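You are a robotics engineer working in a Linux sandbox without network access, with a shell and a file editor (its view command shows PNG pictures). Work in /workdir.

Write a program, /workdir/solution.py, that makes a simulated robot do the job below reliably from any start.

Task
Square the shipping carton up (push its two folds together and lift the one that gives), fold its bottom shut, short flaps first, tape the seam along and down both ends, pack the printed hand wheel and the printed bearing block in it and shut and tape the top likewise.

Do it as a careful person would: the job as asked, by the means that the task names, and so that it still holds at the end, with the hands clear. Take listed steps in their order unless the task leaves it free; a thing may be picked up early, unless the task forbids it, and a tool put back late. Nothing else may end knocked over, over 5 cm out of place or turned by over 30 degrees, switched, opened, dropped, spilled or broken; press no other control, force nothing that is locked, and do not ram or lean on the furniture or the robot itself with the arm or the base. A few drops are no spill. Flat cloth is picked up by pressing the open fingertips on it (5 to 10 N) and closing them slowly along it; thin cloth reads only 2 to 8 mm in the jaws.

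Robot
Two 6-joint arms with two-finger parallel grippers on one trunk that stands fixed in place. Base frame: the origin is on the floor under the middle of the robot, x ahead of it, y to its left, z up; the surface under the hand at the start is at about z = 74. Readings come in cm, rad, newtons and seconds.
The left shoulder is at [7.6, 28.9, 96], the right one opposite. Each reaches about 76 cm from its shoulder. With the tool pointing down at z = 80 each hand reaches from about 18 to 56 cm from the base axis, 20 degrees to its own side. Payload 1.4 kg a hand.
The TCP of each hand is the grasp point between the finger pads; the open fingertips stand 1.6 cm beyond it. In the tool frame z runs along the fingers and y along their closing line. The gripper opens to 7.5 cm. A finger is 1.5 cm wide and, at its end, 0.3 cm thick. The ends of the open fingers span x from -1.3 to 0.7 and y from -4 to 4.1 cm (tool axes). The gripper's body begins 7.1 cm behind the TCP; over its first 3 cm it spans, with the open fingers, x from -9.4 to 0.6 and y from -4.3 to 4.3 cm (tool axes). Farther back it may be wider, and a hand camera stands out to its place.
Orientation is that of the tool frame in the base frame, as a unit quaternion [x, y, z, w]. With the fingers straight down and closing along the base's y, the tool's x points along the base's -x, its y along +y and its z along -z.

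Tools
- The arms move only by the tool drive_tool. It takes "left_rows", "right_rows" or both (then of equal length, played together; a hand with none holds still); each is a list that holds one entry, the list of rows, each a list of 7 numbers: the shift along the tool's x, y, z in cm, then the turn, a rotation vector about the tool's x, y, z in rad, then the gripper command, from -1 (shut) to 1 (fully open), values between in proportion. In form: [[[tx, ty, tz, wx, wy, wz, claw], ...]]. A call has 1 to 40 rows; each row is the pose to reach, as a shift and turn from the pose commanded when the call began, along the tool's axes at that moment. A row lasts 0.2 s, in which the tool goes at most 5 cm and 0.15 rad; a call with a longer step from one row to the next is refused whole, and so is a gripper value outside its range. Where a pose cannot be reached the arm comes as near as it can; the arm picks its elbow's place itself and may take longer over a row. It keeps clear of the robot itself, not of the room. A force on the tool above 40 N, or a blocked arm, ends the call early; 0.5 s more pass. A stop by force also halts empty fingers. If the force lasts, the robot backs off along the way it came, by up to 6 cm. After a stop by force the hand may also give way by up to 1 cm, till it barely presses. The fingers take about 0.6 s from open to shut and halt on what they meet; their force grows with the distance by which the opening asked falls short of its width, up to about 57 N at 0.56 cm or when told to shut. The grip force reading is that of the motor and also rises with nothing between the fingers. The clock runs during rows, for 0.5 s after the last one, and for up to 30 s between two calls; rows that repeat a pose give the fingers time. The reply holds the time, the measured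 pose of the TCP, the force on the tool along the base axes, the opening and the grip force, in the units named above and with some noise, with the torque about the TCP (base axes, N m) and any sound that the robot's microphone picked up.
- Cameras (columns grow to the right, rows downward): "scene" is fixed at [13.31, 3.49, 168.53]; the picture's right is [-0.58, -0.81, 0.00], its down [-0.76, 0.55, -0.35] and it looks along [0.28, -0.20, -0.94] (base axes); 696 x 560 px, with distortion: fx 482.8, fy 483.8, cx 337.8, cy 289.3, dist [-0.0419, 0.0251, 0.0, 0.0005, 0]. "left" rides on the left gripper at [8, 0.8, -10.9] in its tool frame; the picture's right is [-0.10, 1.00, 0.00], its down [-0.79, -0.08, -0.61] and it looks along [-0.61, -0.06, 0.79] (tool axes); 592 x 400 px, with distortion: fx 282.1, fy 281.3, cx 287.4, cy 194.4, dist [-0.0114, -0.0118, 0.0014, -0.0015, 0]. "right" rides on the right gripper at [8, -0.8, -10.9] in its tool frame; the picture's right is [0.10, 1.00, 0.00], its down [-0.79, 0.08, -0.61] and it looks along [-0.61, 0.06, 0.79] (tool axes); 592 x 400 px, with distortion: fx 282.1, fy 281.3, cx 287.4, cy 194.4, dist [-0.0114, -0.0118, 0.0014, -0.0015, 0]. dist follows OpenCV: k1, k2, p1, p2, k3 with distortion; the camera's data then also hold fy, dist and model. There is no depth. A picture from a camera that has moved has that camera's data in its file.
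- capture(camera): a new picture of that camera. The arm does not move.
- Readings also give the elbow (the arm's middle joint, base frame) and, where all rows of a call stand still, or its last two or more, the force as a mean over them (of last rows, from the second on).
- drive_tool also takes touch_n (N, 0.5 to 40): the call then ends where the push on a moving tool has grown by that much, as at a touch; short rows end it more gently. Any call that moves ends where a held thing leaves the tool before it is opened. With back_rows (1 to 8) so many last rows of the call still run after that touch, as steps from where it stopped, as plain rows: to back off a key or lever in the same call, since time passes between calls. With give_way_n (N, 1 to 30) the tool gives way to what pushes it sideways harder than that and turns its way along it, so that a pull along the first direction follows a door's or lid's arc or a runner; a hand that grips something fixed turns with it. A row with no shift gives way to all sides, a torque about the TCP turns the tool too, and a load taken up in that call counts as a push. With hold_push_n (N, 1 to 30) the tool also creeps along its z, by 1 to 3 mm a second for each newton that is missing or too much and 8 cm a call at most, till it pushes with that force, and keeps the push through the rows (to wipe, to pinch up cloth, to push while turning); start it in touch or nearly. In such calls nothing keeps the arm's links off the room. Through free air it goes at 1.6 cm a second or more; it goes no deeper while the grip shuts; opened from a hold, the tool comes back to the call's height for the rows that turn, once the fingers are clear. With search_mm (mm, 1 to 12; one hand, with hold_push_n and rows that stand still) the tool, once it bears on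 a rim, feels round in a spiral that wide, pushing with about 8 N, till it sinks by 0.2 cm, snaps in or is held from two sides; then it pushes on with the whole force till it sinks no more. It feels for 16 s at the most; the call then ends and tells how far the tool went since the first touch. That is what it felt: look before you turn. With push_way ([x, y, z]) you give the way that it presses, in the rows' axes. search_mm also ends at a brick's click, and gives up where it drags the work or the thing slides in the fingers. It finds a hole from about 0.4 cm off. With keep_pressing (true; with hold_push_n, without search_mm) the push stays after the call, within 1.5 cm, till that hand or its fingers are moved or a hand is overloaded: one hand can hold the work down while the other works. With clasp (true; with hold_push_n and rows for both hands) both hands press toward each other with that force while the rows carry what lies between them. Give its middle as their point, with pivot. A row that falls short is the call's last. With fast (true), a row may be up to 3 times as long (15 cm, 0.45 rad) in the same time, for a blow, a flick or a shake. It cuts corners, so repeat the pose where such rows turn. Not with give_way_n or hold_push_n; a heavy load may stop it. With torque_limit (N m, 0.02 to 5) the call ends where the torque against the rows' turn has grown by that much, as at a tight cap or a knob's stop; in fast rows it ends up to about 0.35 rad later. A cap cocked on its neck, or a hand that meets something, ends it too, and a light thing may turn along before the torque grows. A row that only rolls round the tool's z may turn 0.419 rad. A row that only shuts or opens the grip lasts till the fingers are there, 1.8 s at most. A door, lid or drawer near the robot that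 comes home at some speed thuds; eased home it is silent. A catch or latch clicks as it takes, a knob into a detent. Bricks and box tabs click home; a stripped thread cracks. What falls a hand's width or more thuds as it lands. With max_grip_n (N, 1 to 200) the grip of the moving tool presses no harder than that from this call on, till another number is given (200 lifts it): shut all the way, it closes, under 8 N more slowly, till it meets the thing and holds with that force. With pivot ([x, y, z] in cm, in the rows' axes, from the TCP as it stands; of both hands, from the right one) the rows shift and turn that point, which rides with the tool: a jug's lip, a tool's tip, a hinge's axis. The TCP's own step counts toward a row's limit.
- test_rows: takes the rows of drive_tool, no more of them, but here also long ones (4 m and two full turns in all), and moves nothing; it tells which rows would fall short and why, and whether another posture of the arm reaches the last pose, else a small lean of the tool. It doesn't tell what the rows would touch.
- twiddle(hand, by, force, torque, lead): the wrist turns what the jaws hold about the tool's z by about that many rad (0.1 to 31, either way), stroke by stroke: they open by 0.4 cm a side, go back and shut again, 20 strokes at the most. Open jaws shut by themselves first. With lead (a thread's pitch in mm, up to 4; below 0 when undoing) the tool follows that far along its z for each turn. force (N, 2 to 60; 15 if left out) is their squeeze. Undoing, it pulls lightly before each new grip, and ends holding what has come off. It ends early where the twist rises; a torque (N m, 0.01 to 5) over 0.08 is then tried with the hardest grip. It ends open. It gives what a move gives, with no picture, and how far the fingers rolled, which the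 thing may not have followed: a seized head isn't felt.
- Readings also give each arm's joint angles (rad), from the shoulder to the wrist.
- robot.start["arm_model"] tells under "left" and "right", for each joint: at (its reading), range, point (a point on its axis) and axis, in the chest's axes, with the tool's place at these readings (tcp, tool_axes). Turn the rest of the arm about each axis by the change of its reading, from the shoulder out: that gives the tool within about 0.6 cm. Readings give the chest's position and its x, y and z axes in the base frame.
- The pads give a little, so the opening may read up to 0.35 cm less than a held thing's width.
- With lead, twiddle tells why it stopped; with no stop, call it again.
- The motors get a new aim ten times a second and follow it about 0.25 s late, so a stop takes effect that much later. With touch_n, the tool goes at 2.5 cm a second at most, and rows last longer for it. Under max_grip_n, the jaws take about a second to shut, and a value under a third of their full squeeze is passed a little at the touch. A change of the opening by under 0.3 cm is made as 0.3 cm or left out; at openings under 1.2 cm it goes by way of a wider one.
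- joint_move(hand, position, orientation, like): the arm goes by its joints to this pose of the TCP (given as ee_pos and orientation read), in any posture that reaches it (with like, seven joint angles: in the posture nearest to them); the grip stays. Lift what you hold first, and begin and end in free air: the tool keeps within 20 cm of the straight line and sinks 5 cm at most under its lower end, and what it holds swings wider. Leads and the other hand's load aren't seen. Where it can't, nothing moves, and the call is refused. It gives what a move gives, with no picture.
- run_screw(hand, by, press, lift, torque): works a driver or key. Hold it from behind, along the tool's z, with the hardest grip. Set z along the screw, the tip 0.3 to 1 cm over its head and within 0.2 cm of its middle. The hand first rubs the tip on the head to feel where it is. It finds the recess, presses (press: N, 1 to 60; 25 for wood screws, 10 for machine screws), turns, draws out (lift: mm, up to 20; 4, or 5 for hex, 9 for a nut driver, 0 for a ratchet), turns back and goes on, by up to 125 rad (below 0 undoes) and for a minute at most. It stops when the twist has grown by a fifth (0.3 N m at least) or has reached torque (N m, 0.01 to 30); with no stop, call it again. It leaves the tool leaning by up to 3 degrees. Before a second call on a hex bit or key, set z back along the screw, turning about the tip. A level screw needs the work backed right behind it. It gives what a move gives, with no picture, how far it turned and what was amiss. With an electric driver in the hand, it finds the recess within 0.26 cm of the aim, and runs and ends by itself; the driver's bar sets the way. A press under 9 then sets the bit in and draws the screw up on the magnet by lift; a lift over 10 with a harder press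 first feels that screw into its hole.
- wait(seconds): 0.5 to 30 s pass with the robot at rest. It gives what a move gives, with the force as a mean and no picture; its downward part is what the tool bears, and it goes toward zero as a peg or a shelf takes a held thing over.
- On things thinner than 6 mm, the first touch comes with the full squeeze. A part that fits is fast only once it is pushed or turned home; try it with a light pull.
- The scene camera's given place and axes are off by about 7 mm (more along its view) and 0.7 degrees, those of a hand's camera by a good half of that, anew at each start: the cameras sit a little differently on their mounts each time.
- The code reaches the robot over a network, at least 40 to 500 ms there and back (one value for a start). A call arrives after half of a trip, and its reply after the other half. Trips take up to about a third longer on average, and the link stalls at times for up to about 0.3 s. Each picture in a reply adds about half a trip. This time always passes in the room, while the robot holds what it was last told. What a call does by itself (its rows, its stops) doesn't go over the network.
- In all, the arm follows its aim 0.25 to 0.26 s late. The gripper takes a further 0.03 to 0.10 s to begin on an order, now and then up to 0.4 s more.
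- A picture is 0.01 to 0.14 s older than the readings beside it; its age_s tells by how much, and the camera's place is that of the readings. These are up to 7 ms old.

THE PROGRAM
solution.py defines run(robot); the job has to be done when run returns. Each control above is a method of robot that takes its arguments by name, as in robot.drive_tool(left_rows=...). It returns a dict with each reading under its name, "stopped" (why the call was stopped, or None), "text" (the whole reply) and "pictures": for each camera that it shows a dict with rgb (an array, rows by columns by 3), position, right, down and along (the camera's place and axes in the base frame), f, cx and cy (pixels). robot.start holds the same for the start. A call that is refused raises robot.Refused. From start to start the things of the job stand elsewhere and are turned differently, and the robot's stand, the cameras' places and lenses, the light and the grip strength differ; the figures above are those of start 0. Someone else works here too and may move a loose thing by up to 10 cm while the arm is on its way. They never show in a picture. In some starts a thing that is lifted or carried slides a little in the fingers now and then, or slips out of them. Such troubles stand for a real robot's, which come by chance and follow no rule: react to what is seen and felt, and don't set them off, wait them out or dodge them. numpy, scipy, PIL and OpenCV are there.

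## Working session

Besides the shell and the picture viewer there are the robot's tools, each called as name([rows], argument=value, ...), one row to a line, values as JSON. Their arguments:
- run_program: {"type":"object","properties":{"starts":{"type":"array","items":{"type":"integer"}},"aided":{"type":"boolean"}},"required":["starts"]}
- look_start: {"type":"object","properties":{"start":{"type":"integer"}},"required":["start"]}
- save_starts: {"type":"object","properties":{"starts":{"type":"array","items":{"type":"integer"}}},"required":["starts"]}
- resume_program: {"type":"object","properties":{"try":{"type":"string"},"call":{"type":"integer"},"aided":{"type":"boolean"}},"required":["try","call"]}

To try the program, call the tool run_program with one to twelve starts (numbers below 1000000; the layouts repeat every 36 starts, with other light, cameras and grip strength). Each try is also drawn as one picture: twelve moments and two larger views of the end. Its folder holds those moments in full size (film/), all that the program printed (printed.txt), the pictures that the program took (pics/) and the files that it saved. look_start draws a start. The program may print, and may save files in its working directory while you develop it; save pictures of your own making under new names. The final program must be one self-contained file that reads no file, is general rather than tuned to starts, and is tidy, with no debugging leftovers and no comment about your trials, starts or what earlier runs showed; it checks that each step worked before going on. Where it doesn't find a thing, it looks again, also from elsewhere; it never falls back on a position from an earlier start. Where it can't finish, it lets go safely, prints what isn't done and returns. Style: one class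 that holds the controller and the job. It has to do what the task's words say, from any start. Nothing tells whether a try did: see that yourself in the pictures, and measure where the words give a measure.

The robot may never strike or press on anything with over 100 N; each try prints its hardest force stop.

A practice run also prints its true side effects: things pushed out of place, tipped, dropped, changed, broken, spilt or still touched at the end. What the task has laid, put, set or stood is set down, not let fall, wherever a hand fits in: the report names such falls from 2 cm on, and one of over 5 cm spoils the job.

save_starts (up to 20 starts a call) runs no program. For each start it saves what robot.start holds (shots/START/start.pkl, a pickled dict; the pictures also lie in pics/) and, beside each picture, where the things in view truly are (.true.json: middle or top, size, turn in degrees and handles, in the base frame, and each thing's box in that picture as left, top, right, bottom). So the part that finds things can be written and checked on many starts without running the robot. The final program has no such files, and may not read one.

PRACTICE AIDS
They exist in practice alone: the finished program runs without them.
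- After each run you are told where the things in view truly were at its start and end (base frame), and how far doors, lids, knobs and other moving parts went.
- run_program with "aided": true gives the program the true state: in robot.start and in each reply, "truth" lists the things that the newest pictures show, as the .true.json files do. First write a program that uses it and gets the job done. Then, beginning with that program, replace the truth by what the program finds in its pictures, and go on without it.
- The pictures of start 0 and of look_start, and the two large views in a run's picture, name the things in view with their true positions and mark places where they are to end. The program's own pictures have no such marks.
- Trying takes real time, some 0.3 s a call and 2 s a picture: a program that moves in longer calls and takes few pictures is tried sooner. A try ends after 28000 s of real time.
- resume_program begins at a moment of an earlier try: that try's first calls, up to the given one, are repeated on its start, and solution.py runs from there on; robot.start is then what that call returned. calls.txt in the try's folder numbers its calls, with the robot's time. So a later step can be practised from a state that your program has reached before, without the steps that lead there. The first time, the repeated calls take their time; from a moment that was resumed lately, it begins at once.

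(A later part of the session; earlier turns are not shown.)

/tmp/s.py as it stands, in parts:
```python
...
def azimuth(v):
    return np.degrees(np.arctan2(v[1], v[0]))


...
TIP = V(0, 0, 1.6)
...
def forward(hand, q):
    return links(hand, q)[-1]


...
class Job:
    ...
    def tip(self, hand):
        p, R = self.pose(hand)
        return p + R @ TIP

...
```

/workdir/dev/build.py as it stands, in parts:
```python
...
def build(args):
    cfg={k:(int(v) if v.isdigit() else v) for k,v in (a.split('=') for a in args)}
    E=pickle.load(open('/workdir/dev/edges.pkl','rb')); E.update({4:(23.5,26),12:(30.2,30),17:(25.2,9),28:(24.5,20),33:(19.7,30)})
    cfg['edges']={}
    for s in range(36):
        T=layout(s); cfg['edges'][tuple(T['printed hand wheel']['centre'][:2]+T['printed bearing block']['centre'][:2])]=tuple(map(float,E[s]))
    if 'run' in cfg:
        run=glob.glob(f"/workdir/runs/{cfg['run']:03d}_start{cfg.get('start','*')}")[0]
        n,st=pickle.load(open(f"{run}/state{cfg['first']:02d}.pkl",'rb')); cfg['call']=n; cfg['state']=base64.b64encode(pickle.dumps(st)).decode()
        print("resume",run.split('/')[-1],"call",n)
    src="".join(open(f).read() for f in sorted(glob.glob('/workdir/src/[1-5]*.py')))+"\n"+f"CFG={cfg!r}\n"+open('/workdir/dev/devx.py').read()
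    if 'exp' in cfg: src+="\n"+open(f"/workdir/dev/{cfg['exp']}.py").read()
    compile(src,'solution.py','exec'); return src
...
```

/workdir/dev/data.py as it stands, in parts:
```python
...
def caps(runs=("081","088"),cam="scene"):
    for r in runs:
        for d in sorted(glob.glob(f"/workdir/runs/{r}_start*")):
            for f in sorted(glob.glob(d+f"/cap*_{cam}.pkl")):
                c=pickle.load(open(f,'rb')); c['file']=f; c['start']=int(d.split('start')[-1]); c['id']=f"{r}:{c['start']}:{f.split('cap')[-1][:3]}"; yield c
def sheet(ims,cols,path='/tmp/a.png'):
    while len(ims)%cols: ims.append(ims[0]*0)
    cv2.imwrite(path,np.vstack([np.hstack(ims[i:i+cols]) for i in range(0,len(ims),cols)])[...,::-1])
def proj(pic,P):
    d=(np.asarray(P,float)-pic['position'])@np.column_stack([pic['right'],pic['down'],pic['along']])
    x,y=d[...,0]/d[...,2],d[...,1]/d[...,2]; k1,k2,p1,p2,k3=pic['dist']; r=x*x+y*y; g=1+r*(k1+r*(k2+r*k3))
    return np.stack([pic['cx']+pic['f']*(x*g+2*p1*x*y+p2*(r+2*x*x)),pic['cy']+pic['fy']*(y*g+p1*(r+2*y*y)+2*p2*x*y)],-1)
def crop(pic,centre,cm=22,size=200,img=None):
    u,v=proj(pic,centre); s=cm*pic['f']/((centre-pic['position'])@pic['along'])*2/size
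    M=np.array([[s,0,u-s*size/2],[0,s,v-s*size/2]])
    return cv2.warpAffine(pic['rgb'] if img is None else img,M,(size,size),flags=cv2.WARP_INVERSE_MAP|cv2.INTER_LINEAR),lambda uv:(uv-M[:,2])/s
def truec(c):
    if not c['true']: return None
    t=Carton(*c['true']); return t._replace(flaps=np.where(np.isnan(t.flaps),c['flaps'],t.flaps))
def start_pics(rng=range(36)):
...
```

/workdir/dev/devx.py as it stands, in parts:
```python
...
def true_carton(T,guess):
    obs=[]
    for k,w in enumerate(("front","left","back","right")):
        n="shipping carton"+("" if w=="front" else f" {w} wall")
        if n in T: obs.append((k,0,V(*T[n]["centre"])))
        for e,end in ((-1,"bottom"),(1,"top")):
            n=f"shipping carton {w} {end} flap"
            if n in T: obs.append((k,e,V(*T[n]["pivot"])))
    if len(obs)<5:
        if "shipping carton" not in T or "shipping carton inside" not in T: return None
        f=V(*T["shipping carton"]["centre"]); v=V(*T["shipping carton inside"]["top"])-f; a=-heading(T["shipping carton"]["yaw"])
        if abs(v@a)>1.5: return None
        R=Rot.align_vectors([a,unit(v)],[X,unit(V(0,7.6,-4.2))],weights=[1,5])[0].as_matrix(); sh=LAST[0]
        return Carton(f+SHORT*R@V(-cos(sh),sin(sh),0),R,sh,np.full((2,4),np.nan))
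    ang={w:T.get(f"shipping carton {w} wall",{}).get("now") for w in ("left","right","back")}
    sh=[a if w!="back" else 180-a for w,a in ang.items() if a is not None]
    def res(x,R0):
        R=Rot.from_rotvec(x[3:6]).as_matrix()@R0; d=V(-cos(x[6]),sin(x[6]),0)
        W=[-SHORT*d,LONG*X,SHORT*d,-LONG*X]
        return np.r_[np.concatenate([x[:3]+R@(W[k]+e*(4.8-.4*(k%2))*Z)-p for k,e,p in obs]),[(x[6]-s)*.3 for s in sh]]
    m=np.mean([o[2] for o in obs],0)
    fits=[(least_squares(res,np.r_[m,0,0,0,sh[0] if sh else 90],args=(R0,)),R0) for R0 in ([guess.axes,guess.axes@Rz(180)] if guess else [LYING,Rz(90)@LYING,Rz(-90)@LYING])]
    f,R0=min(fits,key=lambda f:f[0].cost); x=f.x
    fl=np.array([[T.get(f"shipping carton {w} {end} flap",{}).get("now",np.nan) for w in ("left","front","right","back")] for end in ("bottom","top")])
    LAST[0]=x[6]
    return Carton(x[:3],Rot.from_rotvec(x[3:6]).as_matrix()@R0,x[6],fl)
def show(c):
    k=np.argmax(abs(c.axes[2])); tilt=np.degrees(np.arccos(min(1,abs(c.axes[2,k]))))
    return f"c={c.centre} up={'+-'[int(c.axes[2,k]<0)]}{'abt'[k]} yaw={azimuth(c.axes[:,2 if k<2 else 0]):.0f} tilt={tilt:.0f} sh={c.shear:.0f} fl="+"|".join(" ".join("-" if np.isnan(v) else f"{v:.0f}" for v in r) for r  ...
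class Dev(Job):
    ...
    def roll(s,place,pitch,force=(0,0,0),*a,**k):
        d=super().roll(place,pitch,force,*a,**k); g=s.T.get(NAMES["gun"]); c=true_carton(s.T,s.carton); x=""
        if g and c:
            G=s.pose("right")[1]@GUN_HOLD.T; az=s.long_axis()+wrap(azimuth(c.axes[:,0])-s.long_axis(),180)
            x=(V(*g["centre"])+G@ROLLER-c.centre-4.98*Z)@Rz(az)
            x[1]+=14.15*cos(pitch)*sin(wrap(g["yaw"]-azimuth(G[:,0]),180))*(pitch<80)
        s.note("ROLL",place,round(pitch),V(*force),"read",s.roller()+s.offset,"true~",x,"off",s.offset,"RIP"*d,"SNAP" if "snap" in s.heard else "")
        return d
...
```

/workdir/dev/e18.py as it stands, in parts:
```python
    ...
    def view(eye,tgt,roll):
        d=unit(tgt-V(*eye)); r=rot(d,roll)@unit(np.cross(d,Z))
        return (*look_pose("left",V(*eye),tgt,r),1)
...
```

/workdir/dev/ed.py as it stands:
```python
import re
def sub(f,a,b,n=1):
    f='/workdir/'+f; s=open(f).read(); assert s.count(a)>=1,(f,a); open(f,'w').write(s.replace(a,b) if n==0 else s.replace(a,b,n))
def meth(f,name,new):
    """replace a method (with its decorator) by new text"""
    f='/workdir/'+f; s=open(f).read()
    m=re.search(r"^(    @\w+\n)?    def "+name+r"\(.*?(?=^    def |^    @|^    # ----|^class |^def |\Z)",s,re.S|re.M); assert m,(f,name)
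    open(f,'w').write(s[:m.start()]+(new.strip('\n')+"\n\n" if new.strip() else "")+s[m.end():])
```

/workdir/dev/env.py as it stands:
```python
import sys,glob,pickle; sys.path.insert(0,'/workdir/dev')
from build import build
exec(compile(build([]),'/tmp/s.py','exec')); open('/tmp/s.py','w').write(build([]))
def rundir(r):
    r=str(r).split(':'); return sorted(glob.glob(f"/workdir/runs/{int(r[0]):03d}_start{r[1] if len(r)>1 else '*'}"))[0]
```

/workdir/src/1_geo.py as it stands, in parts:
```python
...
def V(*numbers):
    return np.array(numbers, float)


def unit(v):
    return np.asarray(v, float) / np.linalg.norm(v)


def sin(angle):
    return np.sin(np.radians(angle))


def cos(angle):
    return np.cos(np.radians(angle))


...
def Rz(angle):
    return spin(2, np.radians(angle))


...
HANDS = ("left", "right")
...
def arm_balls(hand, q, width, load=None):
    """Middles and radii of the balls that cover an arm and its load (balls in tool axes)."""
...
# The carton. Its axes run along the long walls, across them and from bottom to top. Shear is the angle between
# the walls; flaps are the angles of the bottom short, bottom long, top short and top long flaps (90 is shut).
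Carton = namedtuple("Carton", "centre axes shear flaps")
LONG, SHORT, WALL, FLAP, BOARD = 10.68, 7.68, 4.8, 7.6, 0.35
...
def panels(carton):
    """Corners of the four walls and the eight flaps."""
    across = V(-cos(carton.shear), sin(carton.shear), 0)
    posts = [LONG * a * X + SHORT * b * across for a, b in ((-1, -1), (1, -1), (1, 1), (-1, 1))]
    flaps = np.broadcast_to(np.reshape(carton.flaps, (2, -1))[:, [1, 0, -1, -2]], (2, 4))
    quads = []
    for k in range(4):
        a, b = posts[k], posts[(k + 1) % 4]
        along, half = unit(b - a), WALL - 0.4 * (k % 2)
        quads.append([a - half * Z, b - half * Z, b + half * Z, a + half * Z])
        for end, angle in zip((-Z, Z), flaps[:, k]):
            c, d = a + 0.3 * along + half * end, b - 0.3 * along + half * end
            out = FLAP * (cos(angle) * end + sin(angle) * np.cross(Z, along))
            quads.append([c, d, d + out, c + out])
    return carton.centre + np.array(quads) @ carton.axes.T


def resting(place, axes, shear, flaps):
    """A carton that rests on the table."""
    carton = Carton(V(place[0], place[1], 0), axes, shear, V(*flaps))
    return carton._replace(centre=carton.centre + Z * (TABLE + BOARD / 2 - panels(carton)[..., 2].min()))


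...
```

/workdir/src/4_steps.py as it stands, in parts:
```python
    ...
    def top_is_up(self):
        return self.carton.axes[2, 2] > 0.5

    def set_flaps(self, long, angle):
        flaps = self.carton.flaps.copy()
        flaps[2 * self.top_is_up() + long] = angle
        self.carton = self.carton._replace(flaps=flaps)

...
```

View /tmp/a.png

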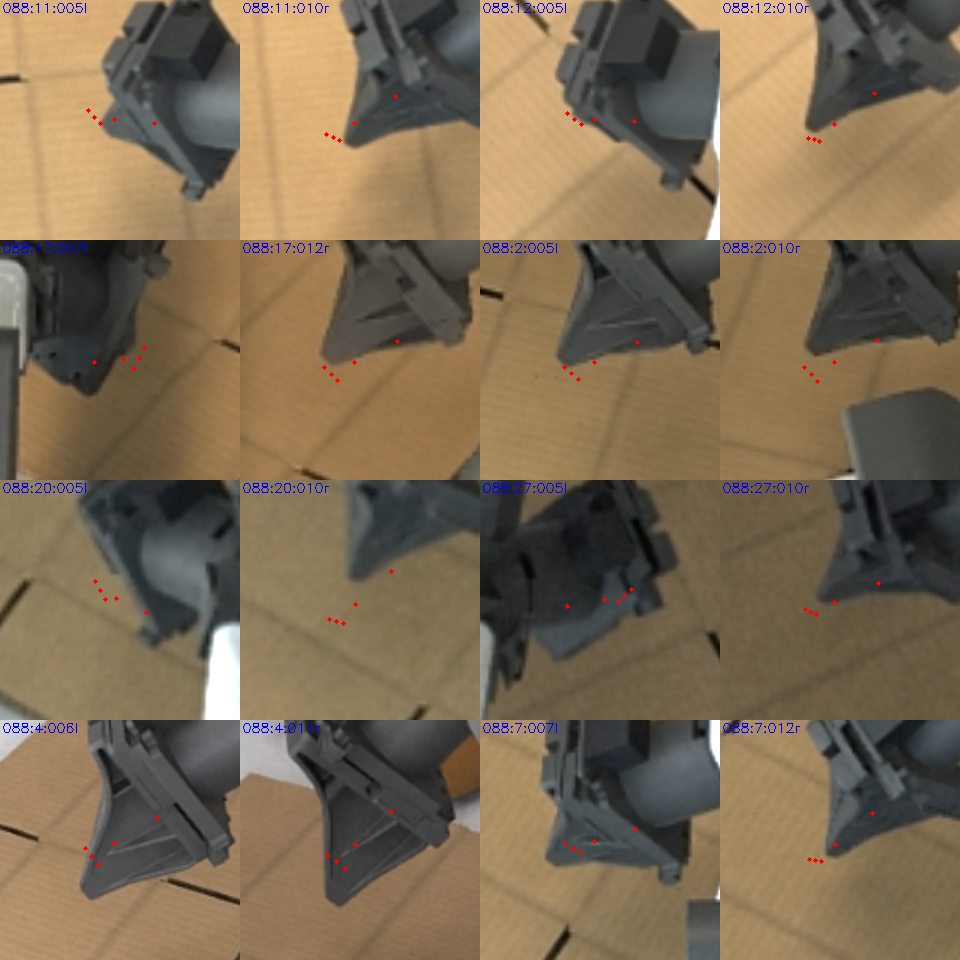

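```bash
cd /workdir && cat > src/1z_vision.py <<'EOF'
# Pictures. The tints are logarithms, measured against the grey of the table. Open is 0 where an arm is in the way.
View = namedtuple("View", "eye axes lens dist red yellow bright open")


def ramp(x, zero, one):
    return np.clip((x - zero) / (one - zero), 0, 1)


def blurred(image, sigma):
    return cv2.GaussianBlur(np.float32(image), (0, 0), sigma)


def view_of(picture):
    r, g, b = np.moveaxis(np.log(blurred(picture["rgb"], 0.7) + 4), -1, 0)
    tints, glare = np.array([r - g, g - b, g]), picture["rgb"].max(-1) > 250
    grey = (np.abs(tints[0]) + np.abs(tints[1]) < 0.4) & (g >= np.median(g[~glare])) & ~glare
    tints -= np.median(tints[:, grey if grey.any() else ~glare], axis=1)[:, None, None]
    return View(V(*picture["position"]), np.column_stack([picture[axis] for axis in ("right", "down", "along")]),
                V(picture["f"], picture.get("fy", picture["f"]), picture["cx"], picture["cy"]),
                picture.get("dist", np.zeros(5)), *tints, np.ones_like(g))


def depth(view, points):
    return (points - view.eye) @ view.axes[:, 2]


def project(view, points):
    x, y, z = np.moveaxis((points - view.eye) @ view.axes, -1, 0)
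    x, y = x / np.maximum(z, 0.5), y / np.maximum(z, 0.5)
    (k1, k2, p1, p2, k3), r = view.dist, np.minimum(x * x + y * y, 2)
    gain = 1 + r * (k1 + r * (k2 + r * k3))
    return np.stack([x * gain + 2 * p1 * x * y + p2 * (r + 2 * x * x),
                     y * gain + 2 * p2 * x * y + p1 * (r + 2 * y * y)], -1) * view.lens[:2] + view.lens[2:]


def sample(image, pixels):
    """The image at these pixels; 0 outside it."""
    values = cv2.remap(image, np.float32(pixels).reshape(-1, pixels.shape[-2], 2), None, cv2.INTER_LINEAR)
    return values.reshape(pixels.shape[:-1] + image.shape[2:])


def cover(evidence, outlines):
    """The sum of the evidence within the convex hulls of these sets of pixels."""
    low = np.maximum(np.min([outline.min(0) for outline in outlines], 0), 0).astype(int)
    high = np.maximum(np.max([outline.max(0) for outline in outlines], 0) + 2, 0).astype(int)
    part = evidence[low[1]:high[1], low[0]:high[0]]
    if not part.size:
        return 0.0
    mask = np.zeros((3 * part.shape[0], 3 * part.shape[1]), np.uint8)
    for outline in outlines:
        cv2.fillConvexPoly(mask, cv2.convexHull(np.int32(16 * (3 * (outline - low) + 1))), 255, shift=4)
    return float((cv2.resize(mask, part.shape[::-1], interpolation=cv2.INTER_AREA) * part).sum()) / 255


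def climb(merit, start, spread, rounds=16, crowd=36):
    """The best merit near a start and its parameters, found by drawing ever nearer to the best of a crowd of guesses."""
    random, spread = np.random.default_rng(0), V(*spread)
    middle, scatter, best = np.zeros(len(spread)), np.eye(len(spread)), (merit(V(*start)), V(*start))
    weights = np.log((crowd // 4 + 1) / np.arange(1, crowd // 4 + 1))
    weights /= weights.sum()
    for _ in range(rounds):
        guesses = random.multivariate_normal(middle, scatter, crowd)
        merits = V(*[merit(start + guess * spread) for guess in guesses])
        top = guesses[np.argsort(-merits)[:len(weights)]]
        best = max(best, (merits.max(), start + top[0] * spread), key=lambda option: option[0])
        scatter = 0.5 * scatter + 0.45 * ((top - middle).T * weights) @ (top - middle)
        middle = weights @ top
    return best


def card_colour(view):
    """From -1 to 1: how much each pixel speaks for cardboard."""
    warm, hue = view.red + view.yellow, view.red - 0.65 * view.yellow
    tan = ramp(warm - 0.12 * np.clip(view.bright, 0, 1), 0.12, 0.3)
    odd = np.maximum(np.maximum(ramp(hue, 0.07, 0.15), ramp(hue, -0.18, -0.3)), ramp(warm, 0.75, 0.9))
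    return np.float32((tan * (1 - 1.5 * odd) - (1 - tan) * (0.15 + 0.85 * ramp(view.bright, -1.6, -0.8))) * view.open)


def contrast(view, sigma=1.1):
    """For each pixel, the strength of the edge there times the cosine and the sine of twice its direction."""
    dx, dy = (cv2.Sobel(np.float32(view.bright), -1, *order) / 8 for order in ((1, 0), (0, 1)))
    doubled = blurred(np.dstack([dy * dy - dx * dx, -2 * dx * dy]), sigma)
    size = np.linalg.norm(doubled, axis=-1) + 1e-9
    return np.float32(doubled * (np.sqrt(size) / (np.sqrt(size) + 0.03) / size * view.open)[..., None])


def edge_merit(view, edges, quads):
    """How well the edges of these parallelograms show, as far as they don't hide each other; in cm."""
    share = ((np.arange(8) + 0.5) / 8)[:, None]
    first, second = quads.reshape(-1, 1, 3), np.roll(quads, 1, 1).reshape(-1, 1, 3)
    points = first + share * (second - first)
    sides = np.stack([quads[:, 1] - quads[:, 0], quads[:, 3] - quads[:, 0]], 1)
    inverses = np.linalg.inv(np.concatenate([sides, unit_rows(np.cross(sides[:, 0], sides[:, 1]))[:, None]], 1))
    eye, local = (view.eye - quads[:, :1]) @ inverses, (points.reshape(-1, 3) - quads[:, :1]) @ inverses
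    hit = local + (eye - local) * (local[..., 2:] / (local[..., 2:] - eye[..., 2:] + 1e-9))
    hidden = ((local[..., 2] * np.sign(eye[..., 2]) < -0.08) & (np.abs(hit[..., :2] - 0.5).max(-1) < 0.49)).any(0)
    pixels = project(view, points)
    dx, dy = (pixels[:, -1] - pixels[:, 0]).T * 8 / 7
    length = np.hypot(dx, dy) + 1e-6
    shown = (sample(edges, pixels) * np.column_stack([dx * dx - dy * dy, 2 * dx * dy])[:, None]).sum(-1) / length[:, None]
    shown = np.maximum(shown, 0) - 0.15 * length[:, None] * sample(view.open, pixels)
    return shown.ravel() @ ~hidden / 8 * depth(view, quads.mean((0, 1))) / view.lens[0]


def unit_rows(vectors):
    return vectors / np.linalg.norm(vectors, axis=-1, keepdims=True)


def fit_carton(view, guess, loose=1.0, flaps=True):
    """The merit (cm²) and the state of the carton that best explains a view, starting from a guess."""
    colour, edges = card_colour(view), contrast(view)
    flat, standing = guess.shear < 8, abs(guess.axes[2, 2]) > 0.5
    free = np.zeros((2, 4), bool)
    free[int(guess.axes[2, 2] > 0)] = standing and flaps
    area = (depth(view, guess.centre) / view.lens[0]) ** 2

    def state(x):
        angles = guess.flaps.copy()
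        angles[free] += x[4:]
        return resting(guess.centre[:2] + x[:2], Rz(x[2]) @ guess.axes, max(guess.shear + x[3], 2), angles)

    def merit(x):
        quads = panels(state(x))
        return area * cover(colour, project(view, quads)) + 1.5 * edge_merit(view, edges, quads) - 0.003 * x[4:] @ x[4:]
    spread = V(loose, loose, 4 * loose, 0 if flat else 6, *[6] * free.sum())
    best, x = climb(merit, 0 * spread, spread, rounds=14 + 2 * free.sum())
    return best, state(x)


EOF
cat > /tmp/e.py <<'EOF'
exec(open('/workdir/dev/ed.py').read())
sub('src/1_geo.py','''    flaps = np.broadcast_to(np.reshape(carton.flaps, (2, -1))[:, [1, 0, -1, -2]], (2, 4))
    quads = []
    for k in range(4):
        a, b = posts[k], posts[(k + 1) % 4]
        along, half = unit(b - a), WALL - 0.4 * (k % 2)
        quads.append([a - half * Z, b - half * Z, b + half * Z, a + half * Z])
        for end, angle in zip((-Z, Z), flaps[:, k]):
            c, d = a + 0.3 * along + half * end, b - 0.3 * along + half * end
            out = FLAP * (cos(angle) * end + sin(angle) * np.cross(Z, along))
            quads.append([c, d, d + out, c + out])
    return carton.centre + np.array(quads) @ carton.axes.T
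''','''    a, b = np.array(posts), np.roll(posts, -1, 0)
    along, half = np.array([X, across, -X, -across]), (WALL - V(0, 0.4, 0, 0.4))[:, None] * Z
    quads = [[a - half, b - half, b + half, a + half]]
    for end, angles in zip((-1, 1), carton.flaps[..., None]):
        c, d = a + 0.3 * along + end * half, b - 0.3 * along + end * half
        out = FLAP * (cos(angles) * end * Z + sin(angles) * along[:, [1, 0, 2]] * V(-1, 1, 0))
        quads.append([c, d, d + out, c + out])
    return carton.centre + np.swapaxes(quads, 1, 2).reshape(12, 4, 3) @ carton.axes.T
''')
sub('src/1_geo.py','''    """A carton that rests on the table."""
    carton = Carton(V(place[0], place[1], 0), axes, shear, V(*flaps))
''','''    """A carton that rests on the table. The flaps may be given in pairs: bottom short and long, top short and long."""
    flaps = np.array(flaps, float).reshape(2, -1)
    carton = Carton(V(place[0], place[1], 0), axes, shear, flaps if flaps.size == 8 else flaps[:, [1, 0, 1, 0]])
''')
sub('src/1_geo.py','''# the walls; flaps are the angles of the bottom short, bottom long, top short and top long flaps (90 is shut).''','''# the walls; flaps are the angles (90 is shut) at the bottom and at the top, each long, short, long and short.''')
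sub('src/4_steps.py','''flaps[2 * self.top_is_up() + long] = angle''','''flaps[int(self.top_is_up()), 1 - long::2] = angle''')
sub('dev/devx.py','''for w in ("left","front","right","back")] for end''','''for w in ("front","left","back","right")] for end''')
sub('dev/data.py','''    t=Carton(*c['true']); return t._replace(flaps=np.where(np.isnan(t.flaps),c['flaps'],t.flaps))''','''    t=Carton(*c['true']); f=np.where(np.isnan(t.flaps),c['flaps'],t.flaps)
    return t._replace(flaps=f[:,[1,0,3,2]] if int(c['id'][:3])<=88 else f)''')
EOF
python3 /tmp/e.py
cat >> dev/data.py <<'EOF'
def masked(c,grow=1.0):
    v=view_of(c['pic'])
    for h in HANDS:
        M,Rr=arm_balls(h,c['q'][h],c['width'][h],c['load'][h])
        for u,r in zip(project(v,M),(Rr+grow)*v.lens[0]/np.maximum(depth(v,M),1)): cv2.circle(v.open,tuple(np.int32(u)),int(r),0,-1)
    return v
def drawc(im,f,view,carton,col=(255,0,0)):
    for q in panels(carton): cv2.polylines(im,[np.int32(16*f(project(view,q)))],True,col,1,cv2.LINE_AA,4)
EOF
cat > /tmp/f2.py <<'EOF'
exec(open('/workdir/dev/data.py').read())
import time
ims=[]
for c in caps(("088",)):
    if c['start']!=int(sys.argv[1]): continue
    t=truec(c)
    print(c['id'],c['k'],c['tag'],t and show(t),'|',c['carton'] and np.round(c['carton'][3]), c['carton'] and round(c['carton'][2]))
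EOF
python3 /tmp/f2.py 12
```

```text
088:12:002 0 survey c=[ 49.9 -11.5  74.5] up=+b yaw=0 tilt=0 sh=2 fl=0 0 0 0|0 0 0 0 | None None
088:12:005 0 survey c=[ 49.9 -11.4  74.7] up=+b yaw=0 tilt=0 sh=2 fl=0 0 0 0|0 0 0 0 | [0. 0. 0. 0.] 2
088:12:010 0 survey c=[ 49.9 -11.4  74.7] up=+b yaw=0 tilt=0 sh=2 fl=0 0 0 0|0 0 0 0 | [0. 0. 0. 0.] 2
088:12:023 2 slide c=[ 49.9 -11.4  74.7] up=+b yaw=0 tilt=0 sh=2 fl=0 0 0 0|0 0 0 0 | [0. 0. 0. 0.] 2
088:12:027 2 slide c=[46.3 -6.1 74.7] up=+b yaw=-0 tilt=0 sh=2 fl=0 0 0 0|0 0 0 0 | [0. 0. 0. 0.] 2
088:12:029 3 open c=[46.3 -6.1 74.7] up=+b yaw=-0 tilt=0 sh=2 fl=0 0 0 0|0 0 0 0 | [0. 0. 0. 0.] 2
088:12:064 3 open c=[46.3 -0.2 80.7] up=+b yaw=-1 tilt=0 sh=58 fl=0 0 0 -0|0 0 0 -0 | [0. 0. 0. 0.] 55
088:12:067 4 stand up c=[46.3 -0.2 80.7] up=+b yaw=-1 tilt=0 sh=58 fl=0 0 0 -0|0 0 0 -0 | [0. 0. 0. 0.] 58
088:12:082 4 stand up c=[41.8 -7.1 86.4] up=-t yaw=86 tilt=0 sh=60 fl=0 -0 1 -1|1 -1 -0 0 | [0. 0. 0. 0.] 58
088:12:084 5 square c=[41.8 -7.1 86.4] up=-t yaw=86 tilt=0 sh=60 fl=0 -0 1 -1|1 -1 -0 0 | [0. 0. 0. 0.] 60
088:12:094 5 square c=[43.7 -7.3 86.4] up=-t yaw=91 tilt=0 sh=88 fl=0 47 -0 49|1 -1 0 0 | [50.  0.  0.  0.] 90
088:12:096 6 fold short c=[43.7 -7.3 86.4] up=-t yaw=91 tilt=0 sh=88 fl=0 47 -0 49|1 -1 0 0 | [50.  0.  0.  0.] 88
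088:12:101 6 fold short c=[43.7 -7.3 86.4] up=-t yaw=91 tilt=0 sh=88 fl=0 93 -0 94|1 -1 1 0 | [90.  0.  0.  0.] 88
088:12:104 7 turn back c=[43.7 -7.3 86.4] up=-t yaw=91 tilt=0 sh=88 fl=0 93 -0 94|1 -1 1 0 | [90.  0.  0.  0.] 88
088:12:111 7 turn back c=[42.4 -7.7 86.4] up=-t yaw=153 tilt=0 sh=87 fl=1 93 -0 93|1 -1 1 0 | [90.  0.  0.  0.] 88
088:12:113 8 fold long c=[42.5 -7.7 86.4] up=-t yaw=153 tilt=0 sh=87 fl=1 93 -0 93|1 -1 1 0 | [90.  0.  0.  0.] 87
088:12:130 8 fold long c=[42.2 -8.2 86.4] up=-t yaw=155 tilt=0 sh=87 fl=53 93 53 93|0 -1 2 0 | [90. 53.  0.  0.] 87
088:12:146 10 tape c=[42.2 -8.1 86.4] up=-t yaw=155 tilt=0 sh=87 fl=53 93 53 93|0 -1 2 0 | [90. 53.  0.  0.] 87
088:12:222 10 tape c=[42.1 -8.2 86.4] up=-t yaw=155 tilt=0 sh=89 fl=90 93 91 95|0 -1 2 0 | [90. 90.  0.  0.] 87
088:12:224 11 tip over c=[42.1 -8.2 86.4] up=-t yaw=155 tilt=0 sh=89 fl=90 93 91 95|0 -1 2 0 | [90. 90.  0.  0.] 89
088:12:230 11 tip over c=[46.9 -8.2 84.8] up=+a yaw=179 tilt=1 sh=89 fl=90 92 90 95|0 -1 1 1 | [90. 90.  0.  0.] 90
088:12:233 12 set upright c=[46.9 -8.2 84.8] up=+a yaw=179 tilt=1 sh=89 fl=90 92 90 95|0 -1 1 1 | [90. 90.  0.  0.] 89
088:12:247 12 set upright c=[38.5 -7.  79. ] up=+t yaw=-2 tilt=0 sh=89 fl=90 92 90 93|0 0 1 1 | [90. 90.  0.  0.] 89
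088:12:269 15 turn c=[38.3 -6.8 79. ] up=+t yaw=-3 tilt=0 sh=89 fl=90 90 90 92|0 -1 1 -1 | [90. 90.  0.  0.] 89
088:12:276 15 turn c=[47.2 -2.2 79. ] up=+t yaw=88 tilt=0 sh=89 fl=90 90 90 91|0 -1 2 -1 | [90. 90.  0.  0.] 89
088:12:278 16 fold short c=[47.2 -2.2 79. ] up=+t yaw=88 tilt=0 sh=89 fl=90 90 90 91|0 -1 2 -1 | [90. 90.  0.  0.] 89
088:12:293 16 fold short c=[47.3 -2.6 79. ] up=+t yaw=88 tilt=0 sh=89 fl=90 90 90 90|0 87 1 91 | [90. 90. 90.  0.] 89
088:12:296 17 turn back c=[47.3 -2.6 79. ] up=+t yaw=88 tilt=0 sh=89 fl=90 90 90 90|0 87 1 91 | [90. 90. 90.  0.] 89
088:12:303 17 turn back c=[47.1 -1.6 79. ] up=+t yaw=159 tilt=0 sh=89 fl=90 90 90 90|0 87 1 91 | [90. 90. 90.  0.] 89
088:12:305 18 fold long c=[47.1 -1.6 79. ] up=+t yaw=159 tilt=0 sh=89 fl=90 90 90 90|0 87 1 91 | [90. 90. 90.  0.] 89
088:12:322 18 fold long c=[47. -2. 79.] up=+t yaw=161 tilt=0 sh=89 fl=90 90 90 90|53 88 53 91 | [90. 90. 90. 53.] 89
088:12:330 20 tape c=[47. -2. 79.] up=+t yaw=161 tilt=0 sh=89 fl=90 90 90 90|53 88 53 91 | [90. 90. 90. 53.] 89
088:12:408 20 tape c=[46.6 -1.8 79. ] up=+t yaw=162 tilt=0 sh=89 fl=90 90 90 90|90 91 90 91 | [90. 90. 90. 90.] 89
088:12:417 22 clear c=[46.6 -1.8 79. ] up=+t yaw=162 tilt=0 sh=89 fl=90 90 90 90|90 91 90 91 | [90. 90. 90. 90.] 89
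```

```bash
cd /workdir && cat > dev/tc.py <<'EOF'
exec(open('/workdir/dev/data.py').read())
import time,multiprocessing as mp
cv2.setNumThreads(1)
def job(c):
    t=truec(c); v=masked(c); k=np.argmax(abs(t.axes[2])); R=Rot.align_vectors([Z],[t.axes[:,k]*np.sign(t.axes[2,k])])[0].as_matrix()@t.axes
    fl=np.where(abs(t.flaps-90)<8,90,np.where(abs(t.flaps-50)<8,52,np.where(t.flaps<8,0,t.flaps)))
    g=resting(t.centre+V(.7,-.7,0),Rz(3)@R,t.shear+(t.shear>8)*4,fl); t0=time.time()
    m,f=fit_carton(v,g,1.5); up=int(R[2,2]>0)
    return dict(id=c['id'],k=c['k'],m=m,f=tuple(f),t=tuple(t),d=project(v,f.centre)-project(v,t.centre),s=depth(v,t.centre)/v.lens[0],yaw=azimuth((f.axes@R.T)[:,0]),sh=f.shear-t.shear,fl=(f.flaps-t.flaps)[up]*(k==2),time=time.time()-t0,clear=float(sample(v.open,project(v,panels(t))).mean()))
if __name__=="__main__":
    cs=[];last=None
    for c in caps(sys.argv[1].split(',')):
        t=truec(c)
        if t is None: continue
        key=np.r_[t.centre,t.shear/5,t.flaps.ravel()/10]
        if last is None or abs(key-last).max()>.6: cs.append(c)
        last=key
    with mp.Pool(2) as p: res=p.map(job,cs)
    pickle.dump(res,open('/tmp/tc.pkl','wb'))
    print(len(res),'time',np.mean([r['time'] for r in res]))
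    E=[]
    for s in sorted({r['id'][:-4] for r in res}):
        rs=[r for r in res if r['id'][:-4]==s]; d0=np.median([r['d'] for r in rs],0); print(s,'shift px',d0,'cm',d0*rs[0]['s'],'yaw',np.median([r['yaw'] for r in rs]).round(1))
        for r in rs:
            e=np.linalg.norm(r['d']-d0)*r['s']; E.append((e,abs(r['yaw']),abs(r['sh']),abs(r['fl']).max()))
            if e>.6 or abs(r['yaw'])>2.5 or abs(r['sh'])>3.5 or abs(r['fl']).max()>14: print('   ',r['id'],r['k'],f"m{r['m']:.0f} e{e:.1f} y{r['yaw']:.1f} sh{r['sh']:.1f}",r['fl'].round(),round(r['clear'],2))
    print(np.percentile(E,[50,90,98],axis=0).round(2).tolist())
EOF
time python3 dev/tc.py 088
```

```text
91 time 0.6680714481479519
088:11 shift px [4.7 1.1] cm [0.7 0.2] yaw -0.2
    088:11:227 10 m148 e0.6 y-0.2 sh-5.0 [-1. -6. -5. -0.] 0.17
088:12 shift px [-3.  -2.6] cm [-0.6 -0.5] yaw 0.6
    088:12:222 10 m575 e0.3 y0.9 sh0.1 [  1. -16.   0. -13.] 1.0
    088:12:408 20 m511 e0.2 y0.9 sh0.1 [ -2. -16.   2. -11.] 1.0
088:17 shift px [-2.1 -5.1] cm [-0.4 -1.1] yaw 0.4
    088:17:226 10 m477 e0.1 y0.1 sh1.3 [  2. -15.  -0.  -2.] 1.0
    088:17:228 11 m277 e0.1 y0.9 sh0.2 [  3.  -0.   3. -15.] 0.64
    088:17:410 20 m356 e0.2 y0.1 sh0.4 [ -0.  -4.  -1. -18.] 1.0
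088:2 shift px [-1.9 -5.2] cm [-0.4 -1.1] yaw 0.0
088:20 shift px [  2.8 -10.9] cm [ 0.7 -2.7] yaw -0.3
    088:20:145 8 m607 e0.1 y-0.2 sh-0.6 [ -0. -10.  -1. -17.] 1.0
    088:20:247 11 m551 e0.2 y-0.5 sh-4.1 [-0. -0. -0. -0.] 1.0
    088:20:428 20 m479 e0.1 y-0.6 sh-2.2 [  2.   3.  -4. -20.] 1.0
088:27 shift px [ 1.  -3.3] cm [ 0.2 -0.7] yaw 0.1
088:4 shift px [-7.2 14.7] cm [-1.  2.] yaw 0.1
    088:4:002 0 m717 e0.6 y-0.0 sh0.0 [0. 0. 0. 0.] 1.0
    088:4:105 5 m801 e0.1 y0.8 sh-5.3 [ 0.  1.  0. 12.] 1.0
    088:4:107 6 m593 e2.1 y-0.8 sh16.7 [ 6. 13. -5. -6.] 0.48
088:7 shift px [-0.6 -0. ] cm [-0.1 -0. ] yaw 0.1
[[0.12, 0.38, 0.51, 3.57], [0.26, 0.88, 2.39, 13.2], [0.6, 1.23, 5.05, 16.98]]
real	0m32.691s
user	1m2.908s
sys	0m0.378s
```

```bash
cd /workdir && python3 dev/tc.py 081,088 | grep shift | tr '\n' ';' | cut -c1-900; cat > /tmp/f3.py <<'EOF'
exec(open('/workdir/dev/data.py').read())
res=pickle.load(open('/tmp/tc.pkl','rb')); SH={}
for s in {r['id'][:-4] for r in res}: SH[s]=np.median([r['d'] for r in res if r['id'][:-4]==s and r['clear']>.9],0)
pickle.dump(SH,open('/workdir/dev/shifts.pkl','wb'))
D=[]
for c in caps(("081","088")):
    if c['k']!=0: continue
    for h in HANDS:
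        p,R=forward(h,c['q'][h]); tip=p+R@TIP
        if c['width'][h]<1 and tip[2]<84:
            v=view_of(c['pic']); e=-card_colour(v); e=np.where(e>0,1,e).astype('f4')*1
            ray=unit(tip-v.eye); D.append((c['id'],h,v,e,p,R,R[:,2]@ray,c))
def hulls(S,g=0):
    ring=[np.array([(x,y,z) for x in (a-g,b+g) for y in (-w-g,w+g)]) for z,a,b,w in S]
    ring[0]=ring[0]+g*Z
    return np.array([np.vstack(r) for r in zip(ring,ring[1:])])
def mer(d,S,sh):
    _,h,v,e,p,R,_,_=d; a=(depth(v,p)/v.lens[0])**2
    return a*(2*cover(e,project(v,p+hulls(S)@R.T)+sh)-cover(e,project(v,p+hulls(S,.8)@R.T)+sh))
G=[d for d in D if d[6]<.62]; print([(d[0][4:],d[1][0],round(d[6],2)) for d in D])
S=np.array([(1.6,-.35,.35,.3),(-.8,-1.4,.6,1.),(-3.2,-3,.6,2.)]); sh=[SH[d[0][:-4]] for d in G]
for it in range(3):
    sh=[climb(lambda x:mer(d,S,x),s,(2,2),10,24)[1] for d,s in zip(G,sh)]
    m,x=climb(lambda x:sum(mer(d,np.column_stack([S[:,0],x.reshape(3,3)]),s)for d,s in zip(G,sh)),S[:,1:].ravel(),[.15]*9,10,24); S[:,1:]=x.reshape(3,3); print(m/len(G),S.round(2).tolist())
for d,s in zip(G,sh):
    v=d[2]; e=(s-SH[d[0][:-4]])*depth(v,d[4])/v.lens[0]; E=v.axes[:,:2]@e
    print(d[0],d[1][0],round(d[6],2),'m',round(mer(d,S,s),1),'base',E,'tool',E@d[5])
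EOF
python3 /tmp/f3.py
```

```text
081:0 shift px [-0.9  4.4] cm [-0.2  0.9] yaw 0.1;081:11 shift px [4.7 0.7] cm [0.7 0.1] yaw -0.2;081:17 shift px [-3.1 -6.3] cm [-0.7 -1.3] yaw 0.7;081:27 shift px [ 1.2 -3.3] cm [ 0.3 -0.7] yaw 0.0;081:33 shift px [ 3.7 -3.3] cm [ 0.5 -0.4] yaw 0.4;081:7 shift px [-0.2 -0. ] cm [-0. -0.] yaw 0.1;088:11 shift px [4.7 1.1] cm [0.7 0.2] yaw -0.2;088:12 shift px [-3.  -2.6] cm [-0.6 -0.5] yaw 0.6;088:17 shift px [-2.1 -5.1] cm [-0.4 -1.1] yaw 0.4;088:2 shift px [-1.9 -5.2] cm [-0.4 -1.1] yaw 0.0;088:20 shift px [  2.8 -10.9] cm [ 0.7 -2.7] yaw -0.3;088:27 shift px [ 1.  -3.3] cm [ 0.2 -0.7] yaw 0.1;088:4 shift px [-7.2 14.7] cm [-1.  2.] yaw 0.1;088:7 shift px [-0.6 -0. ] cm [-0.1 -0. ] yaw 0.1;
[('0:005', 'l', np.float64(0.71)), ('0:010', 'r', np.float64(0.34)), ('11:005', 'l', np.float64(0.66)), ('11:010', 'r', np.float64(0.36)), ('27:005', 'l', np.float64(0.68)), ('27:010', 'r', np.float64(0.4)), ('33:005', 'l', np.float64(0.64)), ('33:010', 'r', np.float64(0.36)), ('7:007', 'l', np.float64(0.59)), ('7:012', 'r', np.float64(0.36)), ('11:005', 'l', np.float64(0.66)), ('11:010', 'r', np.float64(0.36)), ('12:005', 'l', np.float64(0.67)), ('12:010', 'r', np.float64(0.32)), ('17:007', 'l', np.float64(0.82)), ('17:012', 'r', np.float64(0.36)), ('2:005', 'l', np.float64(0.41)), ('2:010', 'r', np.float64(0.36)), ('20:005', 'l', np.float64(0.78)), ('20:010', 'r', np.float64(0.36)), ('27:005', 'l', np.float64(0.68)), ('27:010', 'r', np.float64(0.4)), ('4:006', 'l', np.float64(0.33)), ('4:011', 'r', np.float64(0.36)), ('7:007', 'l', np.float64(0.59)), ('7:012', 'r', np.float64(0.36))]
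24.295244493658757 [[1.6, 0.03, 0.06, 0.93], [-0.8, -1.12, 0.53, 1.03], [-3.2, -3.95, 2.92, 2.38]]
28.165877534333593 [[1.6, 0.37, 0.48, 1.09], [-0.8, -1.39, 0.72, 1.28], [-3.2, -3.62, 4.11, 3.5]]
34.37786944740109 [[1.6, -0.65, 0.86, 1.03], [-0.8, -1.02, 1.2, 1.6], [-3.2, -5.07, 4.15, 4.81]]
081:0:010 r 0.34 m 33.6 base [ 1.1 -1.6  0.7] tool [ 0.2 -1.4 -1.4]
081:11:010 r 0.36 m 36.8 base [ 0.3 -0.5  0.3] tool [-0.1 -0.6 -0.3]
081:27:010 r 0.4 m 34.3 base [ 0.7 -0.6  0.3] tool [-0.1 -0.8 -0.5]
081:33:010 r 0.36 m 33.5 base [ 0.1 -1.4  0.4] tool [ 0.3 -0.8 -1.2]
081:7:007 l 0.59 m 37.1 base [1.7 0.5 0.2] tool [-1.2 -0.4  1.3]
081:7:012 r 0.36 m 34.7 base [ 0.1 -1.2  0.5] tool [ 0.1 -0.7 -1.1]
088:11:010 r 0.36 m 36.4 base [ 0.3 -0.6  0.3] tool [-0.1 -0.6 -0.4]
088:12:010 r 0.32 m 33.5 base [ 0.7 -1.1  0.5] tool [ 0.1 -1.  -1.1]
088:17:012 r 0.36 m 32.0 base [ 0.5 -0.3  0.5] tool [-0.6 -0.6 -0.2]
088:2:005 l 0.41 m 36.4 base [ 0.8 -0.3  0.4] tool [-0.7 -0.6  0.2]
088:2:010 r 0.36 m 33.9 base [ 0.5 -1.2  0.9] tool [-0.6 -1.3 -0.6]
088:20:010 r 0.36 m 35.8 base [ 0.6 -0.6  0.3] tool [-0.1 -0.8 -0.3]
088:27:010 r 0.4 m 35.4 base [ 0.8 -0.7  0.4] tool [-0.1 -0.9 -0.6]
088:4:006 l 0.33 m 31.2 base [ 0.3 -0.2  0.5] tool [-0.5 -0.3 -0.1]
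088:4:011 r 0.36 m 27.5 base [ 0.4 -0.1  0.5] tool [-0.6 -0.3 -0.2]
088:7:007 l 0.59 m 37.7 base [1.6 0.4 0.3] tool [-1.1 -0.5  1.2]
088:7:012 r 0.36 m 34.6 base [ 0.1 -1.3  0.5] tool [ 0.2 -0.7 -1.2]
```

```bash
cd /workdir && cat > /tmp/f4.py <<'EOF'
exec(open('/tmp/f3.py').read().split("G=[d for")[0])
G=[d for d in D if d[6]<.62 and (d[0][:3]=='088' or d[0][4:6] in('0:','33'))]
S=np.array([(1.6,-.3,.3,.3),(-.8,-1.4,.6,1.),(-3.2,-3,.6,2.)]); sh=[SH[d[0][:-4]] for d in G]
def win(d,s):
    _,h,v,e,p,R,_,_=d; m=np.zeros_like(e); cv2.circle(m,tuple(np.int32(project(v,p+R@V(0,0,1.6))+s)),int(3.6*v.lens[0]/depth(v,p)),1,-1); return m*e
def m2(d,W,S,s):
    _,h,v,e,p,R,_,_=d; return (depth(v,p)/v.lens[0])**2*cover(W,project(v,p+hulls(S)@R.T)+s)
for it in range(3):
    sh=[climb(lambda x:mer(d,S,x),s,(2,2),10,24)[1] for d,s in zip(G,sh)]
    W=[win(d,s) for d,s in zip(G,sh)]
    def mk(x): T=S.copy(); T[1:,1:]=x.reshape(2,3); return T
    m,x=climb(lambda x:sum(m2(d,w,mk(x),s)for d,w,s in zip(G,W,sh)),S[1:,1:].ravel(),[.15]*6,10,24); S=mk(x); print(m/len(G),S.round(2).tolist())
ims=[]
for d,s in zip(G,sh):
    _,h,v,e,p,R,_,c=d; e=(s-SH[d[0][:-4]])*depth(v,d[4])/v.lens[0]; E=v.axes[:,:2]@e
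    print(d[0],d[1][0],round(d[6],2),'m',round(mer(d,S,s),1),'base',E,'tool',E@d[5])
    im,f=crop(c['pic'],p,5,240); im=np.clip(im*1.3,0,255).astype('u1')
    for col,ss in (((255,0,0),s),((0,255,0),SH[d[0][:-4]])):
        for o in project(v,p+hulls(S)@R.T)+ss: cv2.polylines(im,[cv2.convexHull(np.int32(16*f(o)))],True,col,1,cv2.LINE_AA,4)
    ims.append(im)
sheet(ims[:12],4)
EOF
python3 /tmp/f4.py
```

```text
5.819743674941025 [[1.6, -0.3, 0.3, 0.3], [-0.8, -1.19, 0.79, 0.96], [-3.2, -3.85, 0.24, 1.88]]
5.762761626490597 [[1.6, -0.3, 0.3, 0.3], [-0.8, -1.25, 0.75, 0.95], [-3.2, -4.06, 0.02, 1.81]]
5.988368121317398 [[1.6, -0.3, 0.3, 0.3], [-0.8, -1.3, 0.72, 0.86], [-3.2, -4.47, -0.05, 1.7]]
081:0:010 r 0.34 m 20.2 base [ 0.6 -0.7  0.3] tool [ 0.  -0.8 -0.6]
081:33:010 r 0.36 m 21.7 base [-0.  -0.6  0.2] tool [ 0.2 -0.3 -0.6]
088:11:010 r 0.36 m 21.5 base [0.2 0.1 0. ] tool [-0.1 -0.1  0.2]
088:12:010 r 0.32 m 21.7 base [ 0.4 -0.4  0.2] tool [-0.  -0.5 -0.4]
088:17:012 r 0.36 m 21.8 base [0.4 0.3 0.1] tool [-0.3 -0.1  0.3]
088:2:005 l 0.41 m 21.4 base [ 0.7  0.4 -0. ] tool [-0.5 -0.   0.7]
088:2:010 r 0.36 m 21.8 base [ 0.4 -0.3  0.3] tool [-0.4 -0.5 -0.1]
088:20:010 r 0.36 m 22.0 base [0.3 0.1 0. ] tool [-0.2 -0.2  0.2]
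088:27:010 r 0.4 m 20.1 base [ 0.3 -0.   0.1] tool [-0.1 -0.3 -0. ]
088:4:006 l 0.33 m 21.5 base [ 0.2  0.4 -0.4] tool [0.1 0.2 0.5]
088:4:011 r 0.36 m 19.4 base [ 0.1  0.4 -0.5] tool [0.2 0.3 0.6]
088:7:007 l 0.59 m 16.1 base [ 1.4  1.3 -0.2] tool [-0.9  0.5  1.6]
088:7:012 r 0.36 m 20.3 base [-0.1 -0.4  0.2] tool [ 0.1 -0.2 -0.4]
```

View /tmp/a.png

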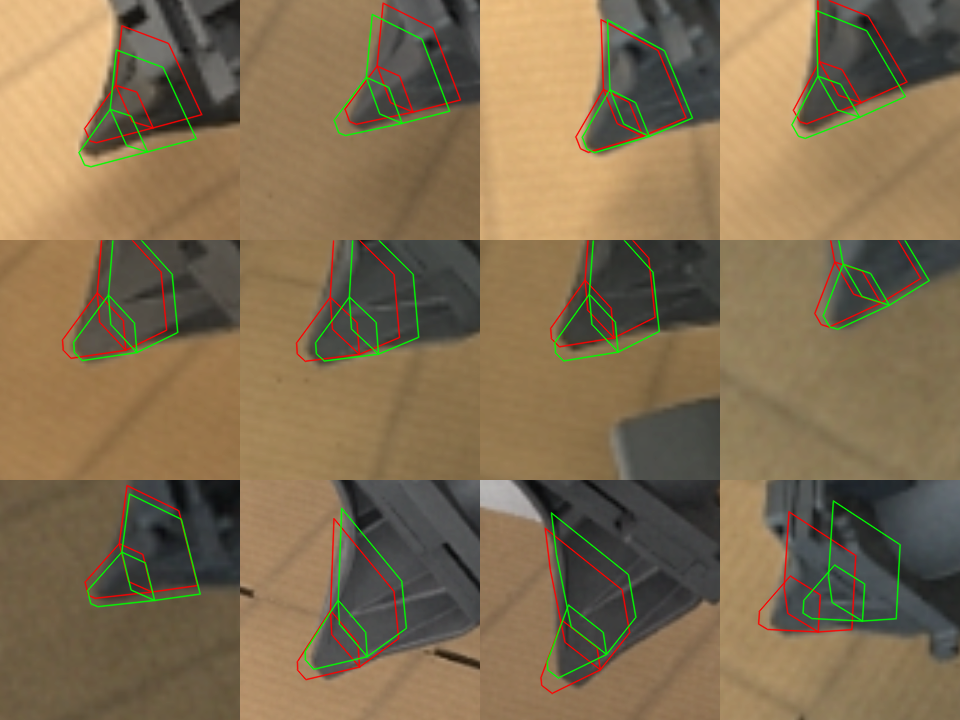

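```bash
cd /workdir && cat >> src/1z_vision.py <<'EOF'
def fingertip_shift(view, pose):
    """By how many pixels the shut fingertips lie off their place in a view, over cardboard, and how well they match."""
    p, R = pose
    scale, steps = view.lens[0] / depth(view, p), np.arange(-7, 7.01, 0.1)
    tip = project(view, p + R @ TIP)
    patch = sample(-card_colour(view), tip + scale * np.dstack(np.meshgrid(steps, steps)))
    shape = np.full((45, 45), -1, np.float32)
    cv2.fillConvexPoly(shape, cv2.convexHull(np.int32(16 * (22 + (project(view, p + FINGER_END @ R.T) - tip) / scale * 10))), 1, shift=4)
    shape *= np.hypot(*np.mgrid[-22:23, -22:23]) < 22.5
    match = cv2.matchTemplate(ramp(patch, -1, 0.3) * 2 - 1, shape, cv2.TM_CCOEFF_NORMED)
    _, quality, _, best = cv2.minMaxLoc(match)
    return scale * steps[22 + np.array(best)], quality


EOF
cat > /tmp/e.py <<'EOF'
exec(open('/workdir/dev/ed.py').read())
sub('src/1_geo.py','''TRUNK = ''','''FINGER_END = V(*product((-0.3, 0.3), (-0.3, 0.3), [1.6]), *product((-1.3, 0.7), (-0.9, 0.9), [-1]))
TRUNK = ''')
EOF
python3 /tmp/e.py
cat > /tmp/f5.py <<'EOF'
exec(open('/tmp/f3.py').read().split("G=[d for")[0])
G=[d for d in D if (d[0][:3]=='088' or d[0][4:6] in('0:','33'))]
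def mk(x): return V(*product((x[0],x[1]), (-x[2], x[2]), [1.6]), *product((x[3],x[4]), (-x[5],x[5]), [-1.2]))
def ev(x,G):
    global FINGER_END
    FINGER_END=mk(x); out=[]
    for d in G:
        s,q=fingertip_shift(d[2],(d[4],d[5])); v=d[2]; out.append((q,*v.axes[:,:2]@(s-SH[d[0][:-4]])*depth(v,d[4])/v.lens[0]))
    return np.array(out)
_cc=card_colour; cache={}
def card_colour(v):
    if id(v) not in cache: cache[id(v)]=_cc(v)
    return cache[id(v)]
H=[d for d in G if d[6]<.45]
def f(x): o=ev(x,H); return o[:,0].mean()-.1*(o[:,1:]**2).sum(1).mean()
m,x=climb(f,V(-.3,.3,.3,-1.3,.7,.9),[.15]*6,12,24); print(x.round(2).tolist())
for d,o in zip(G,ev(x,G)): print(d[0],d[1][0],round(d[6],2),o.round(2).tolist())
EOF
python3 /tmp/f5.py
```

```text
[-0.01, 1.19, -0.07, -2.28, 0.96, 0.94]
081:0:005 l 0.71 [0.77, 0.38, -2.58, 0.67]
081:0:010 r 0.34 [0.79, 0.51, -0.83, 0.33]
081:33:005 l 0.64 [0.73, 2.34, -0.22, 0.71]
081:33:010 r 0.36 [0.83, -0.15, -0.63, 0.14]
088:11:005 l 0.66 [0.78, 0.23, 0.23, -0.05]
088:11:010 r 0.36 [0.84, 0.03, -0.18, 0.08]
088:12:005 l 0.67 [0.74, 1.94, -0.66, 0.77]
088:12:010 r 0.32 [0.82, 0.28, -0.57, 0.24]
088:17:007 l 0.82 [0.79, -0.11, -0.33, 0.15]
088:17:012 r 0.36 [0.84, 0.19, -0.09, 0.18]
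088:2:005 l 0.41 [0.84, 0.56, 0.1, 0.12]
088:2:010 r 0.36 [0.84, 0.26, -0.66, 0.48]
088:20:005 l 0.78 [0.76, 2.89, -0.75, 0.76]
088:20:010 r 0.36 [0.83, 0.18, -0.12, 0.07]
088:27:005 l 0.68 [0.8, 0.12, -3.29, 0.59]
088:27:010 r 0.4 [0.83, 0.25, -0.23, 0.12]
088:4:006 l 0.33 [0.85, -0.01, -0.03, 0.03]
088:4:011 r 0.36 [0.84, -0.12, -0.18, 0.16]
088:7:007 l 0.59 [0.84, 1.12, 1.22, -0.22]
088:7:012 r 0.36 [0.82, -0.29, -0.7, 0.22]
```

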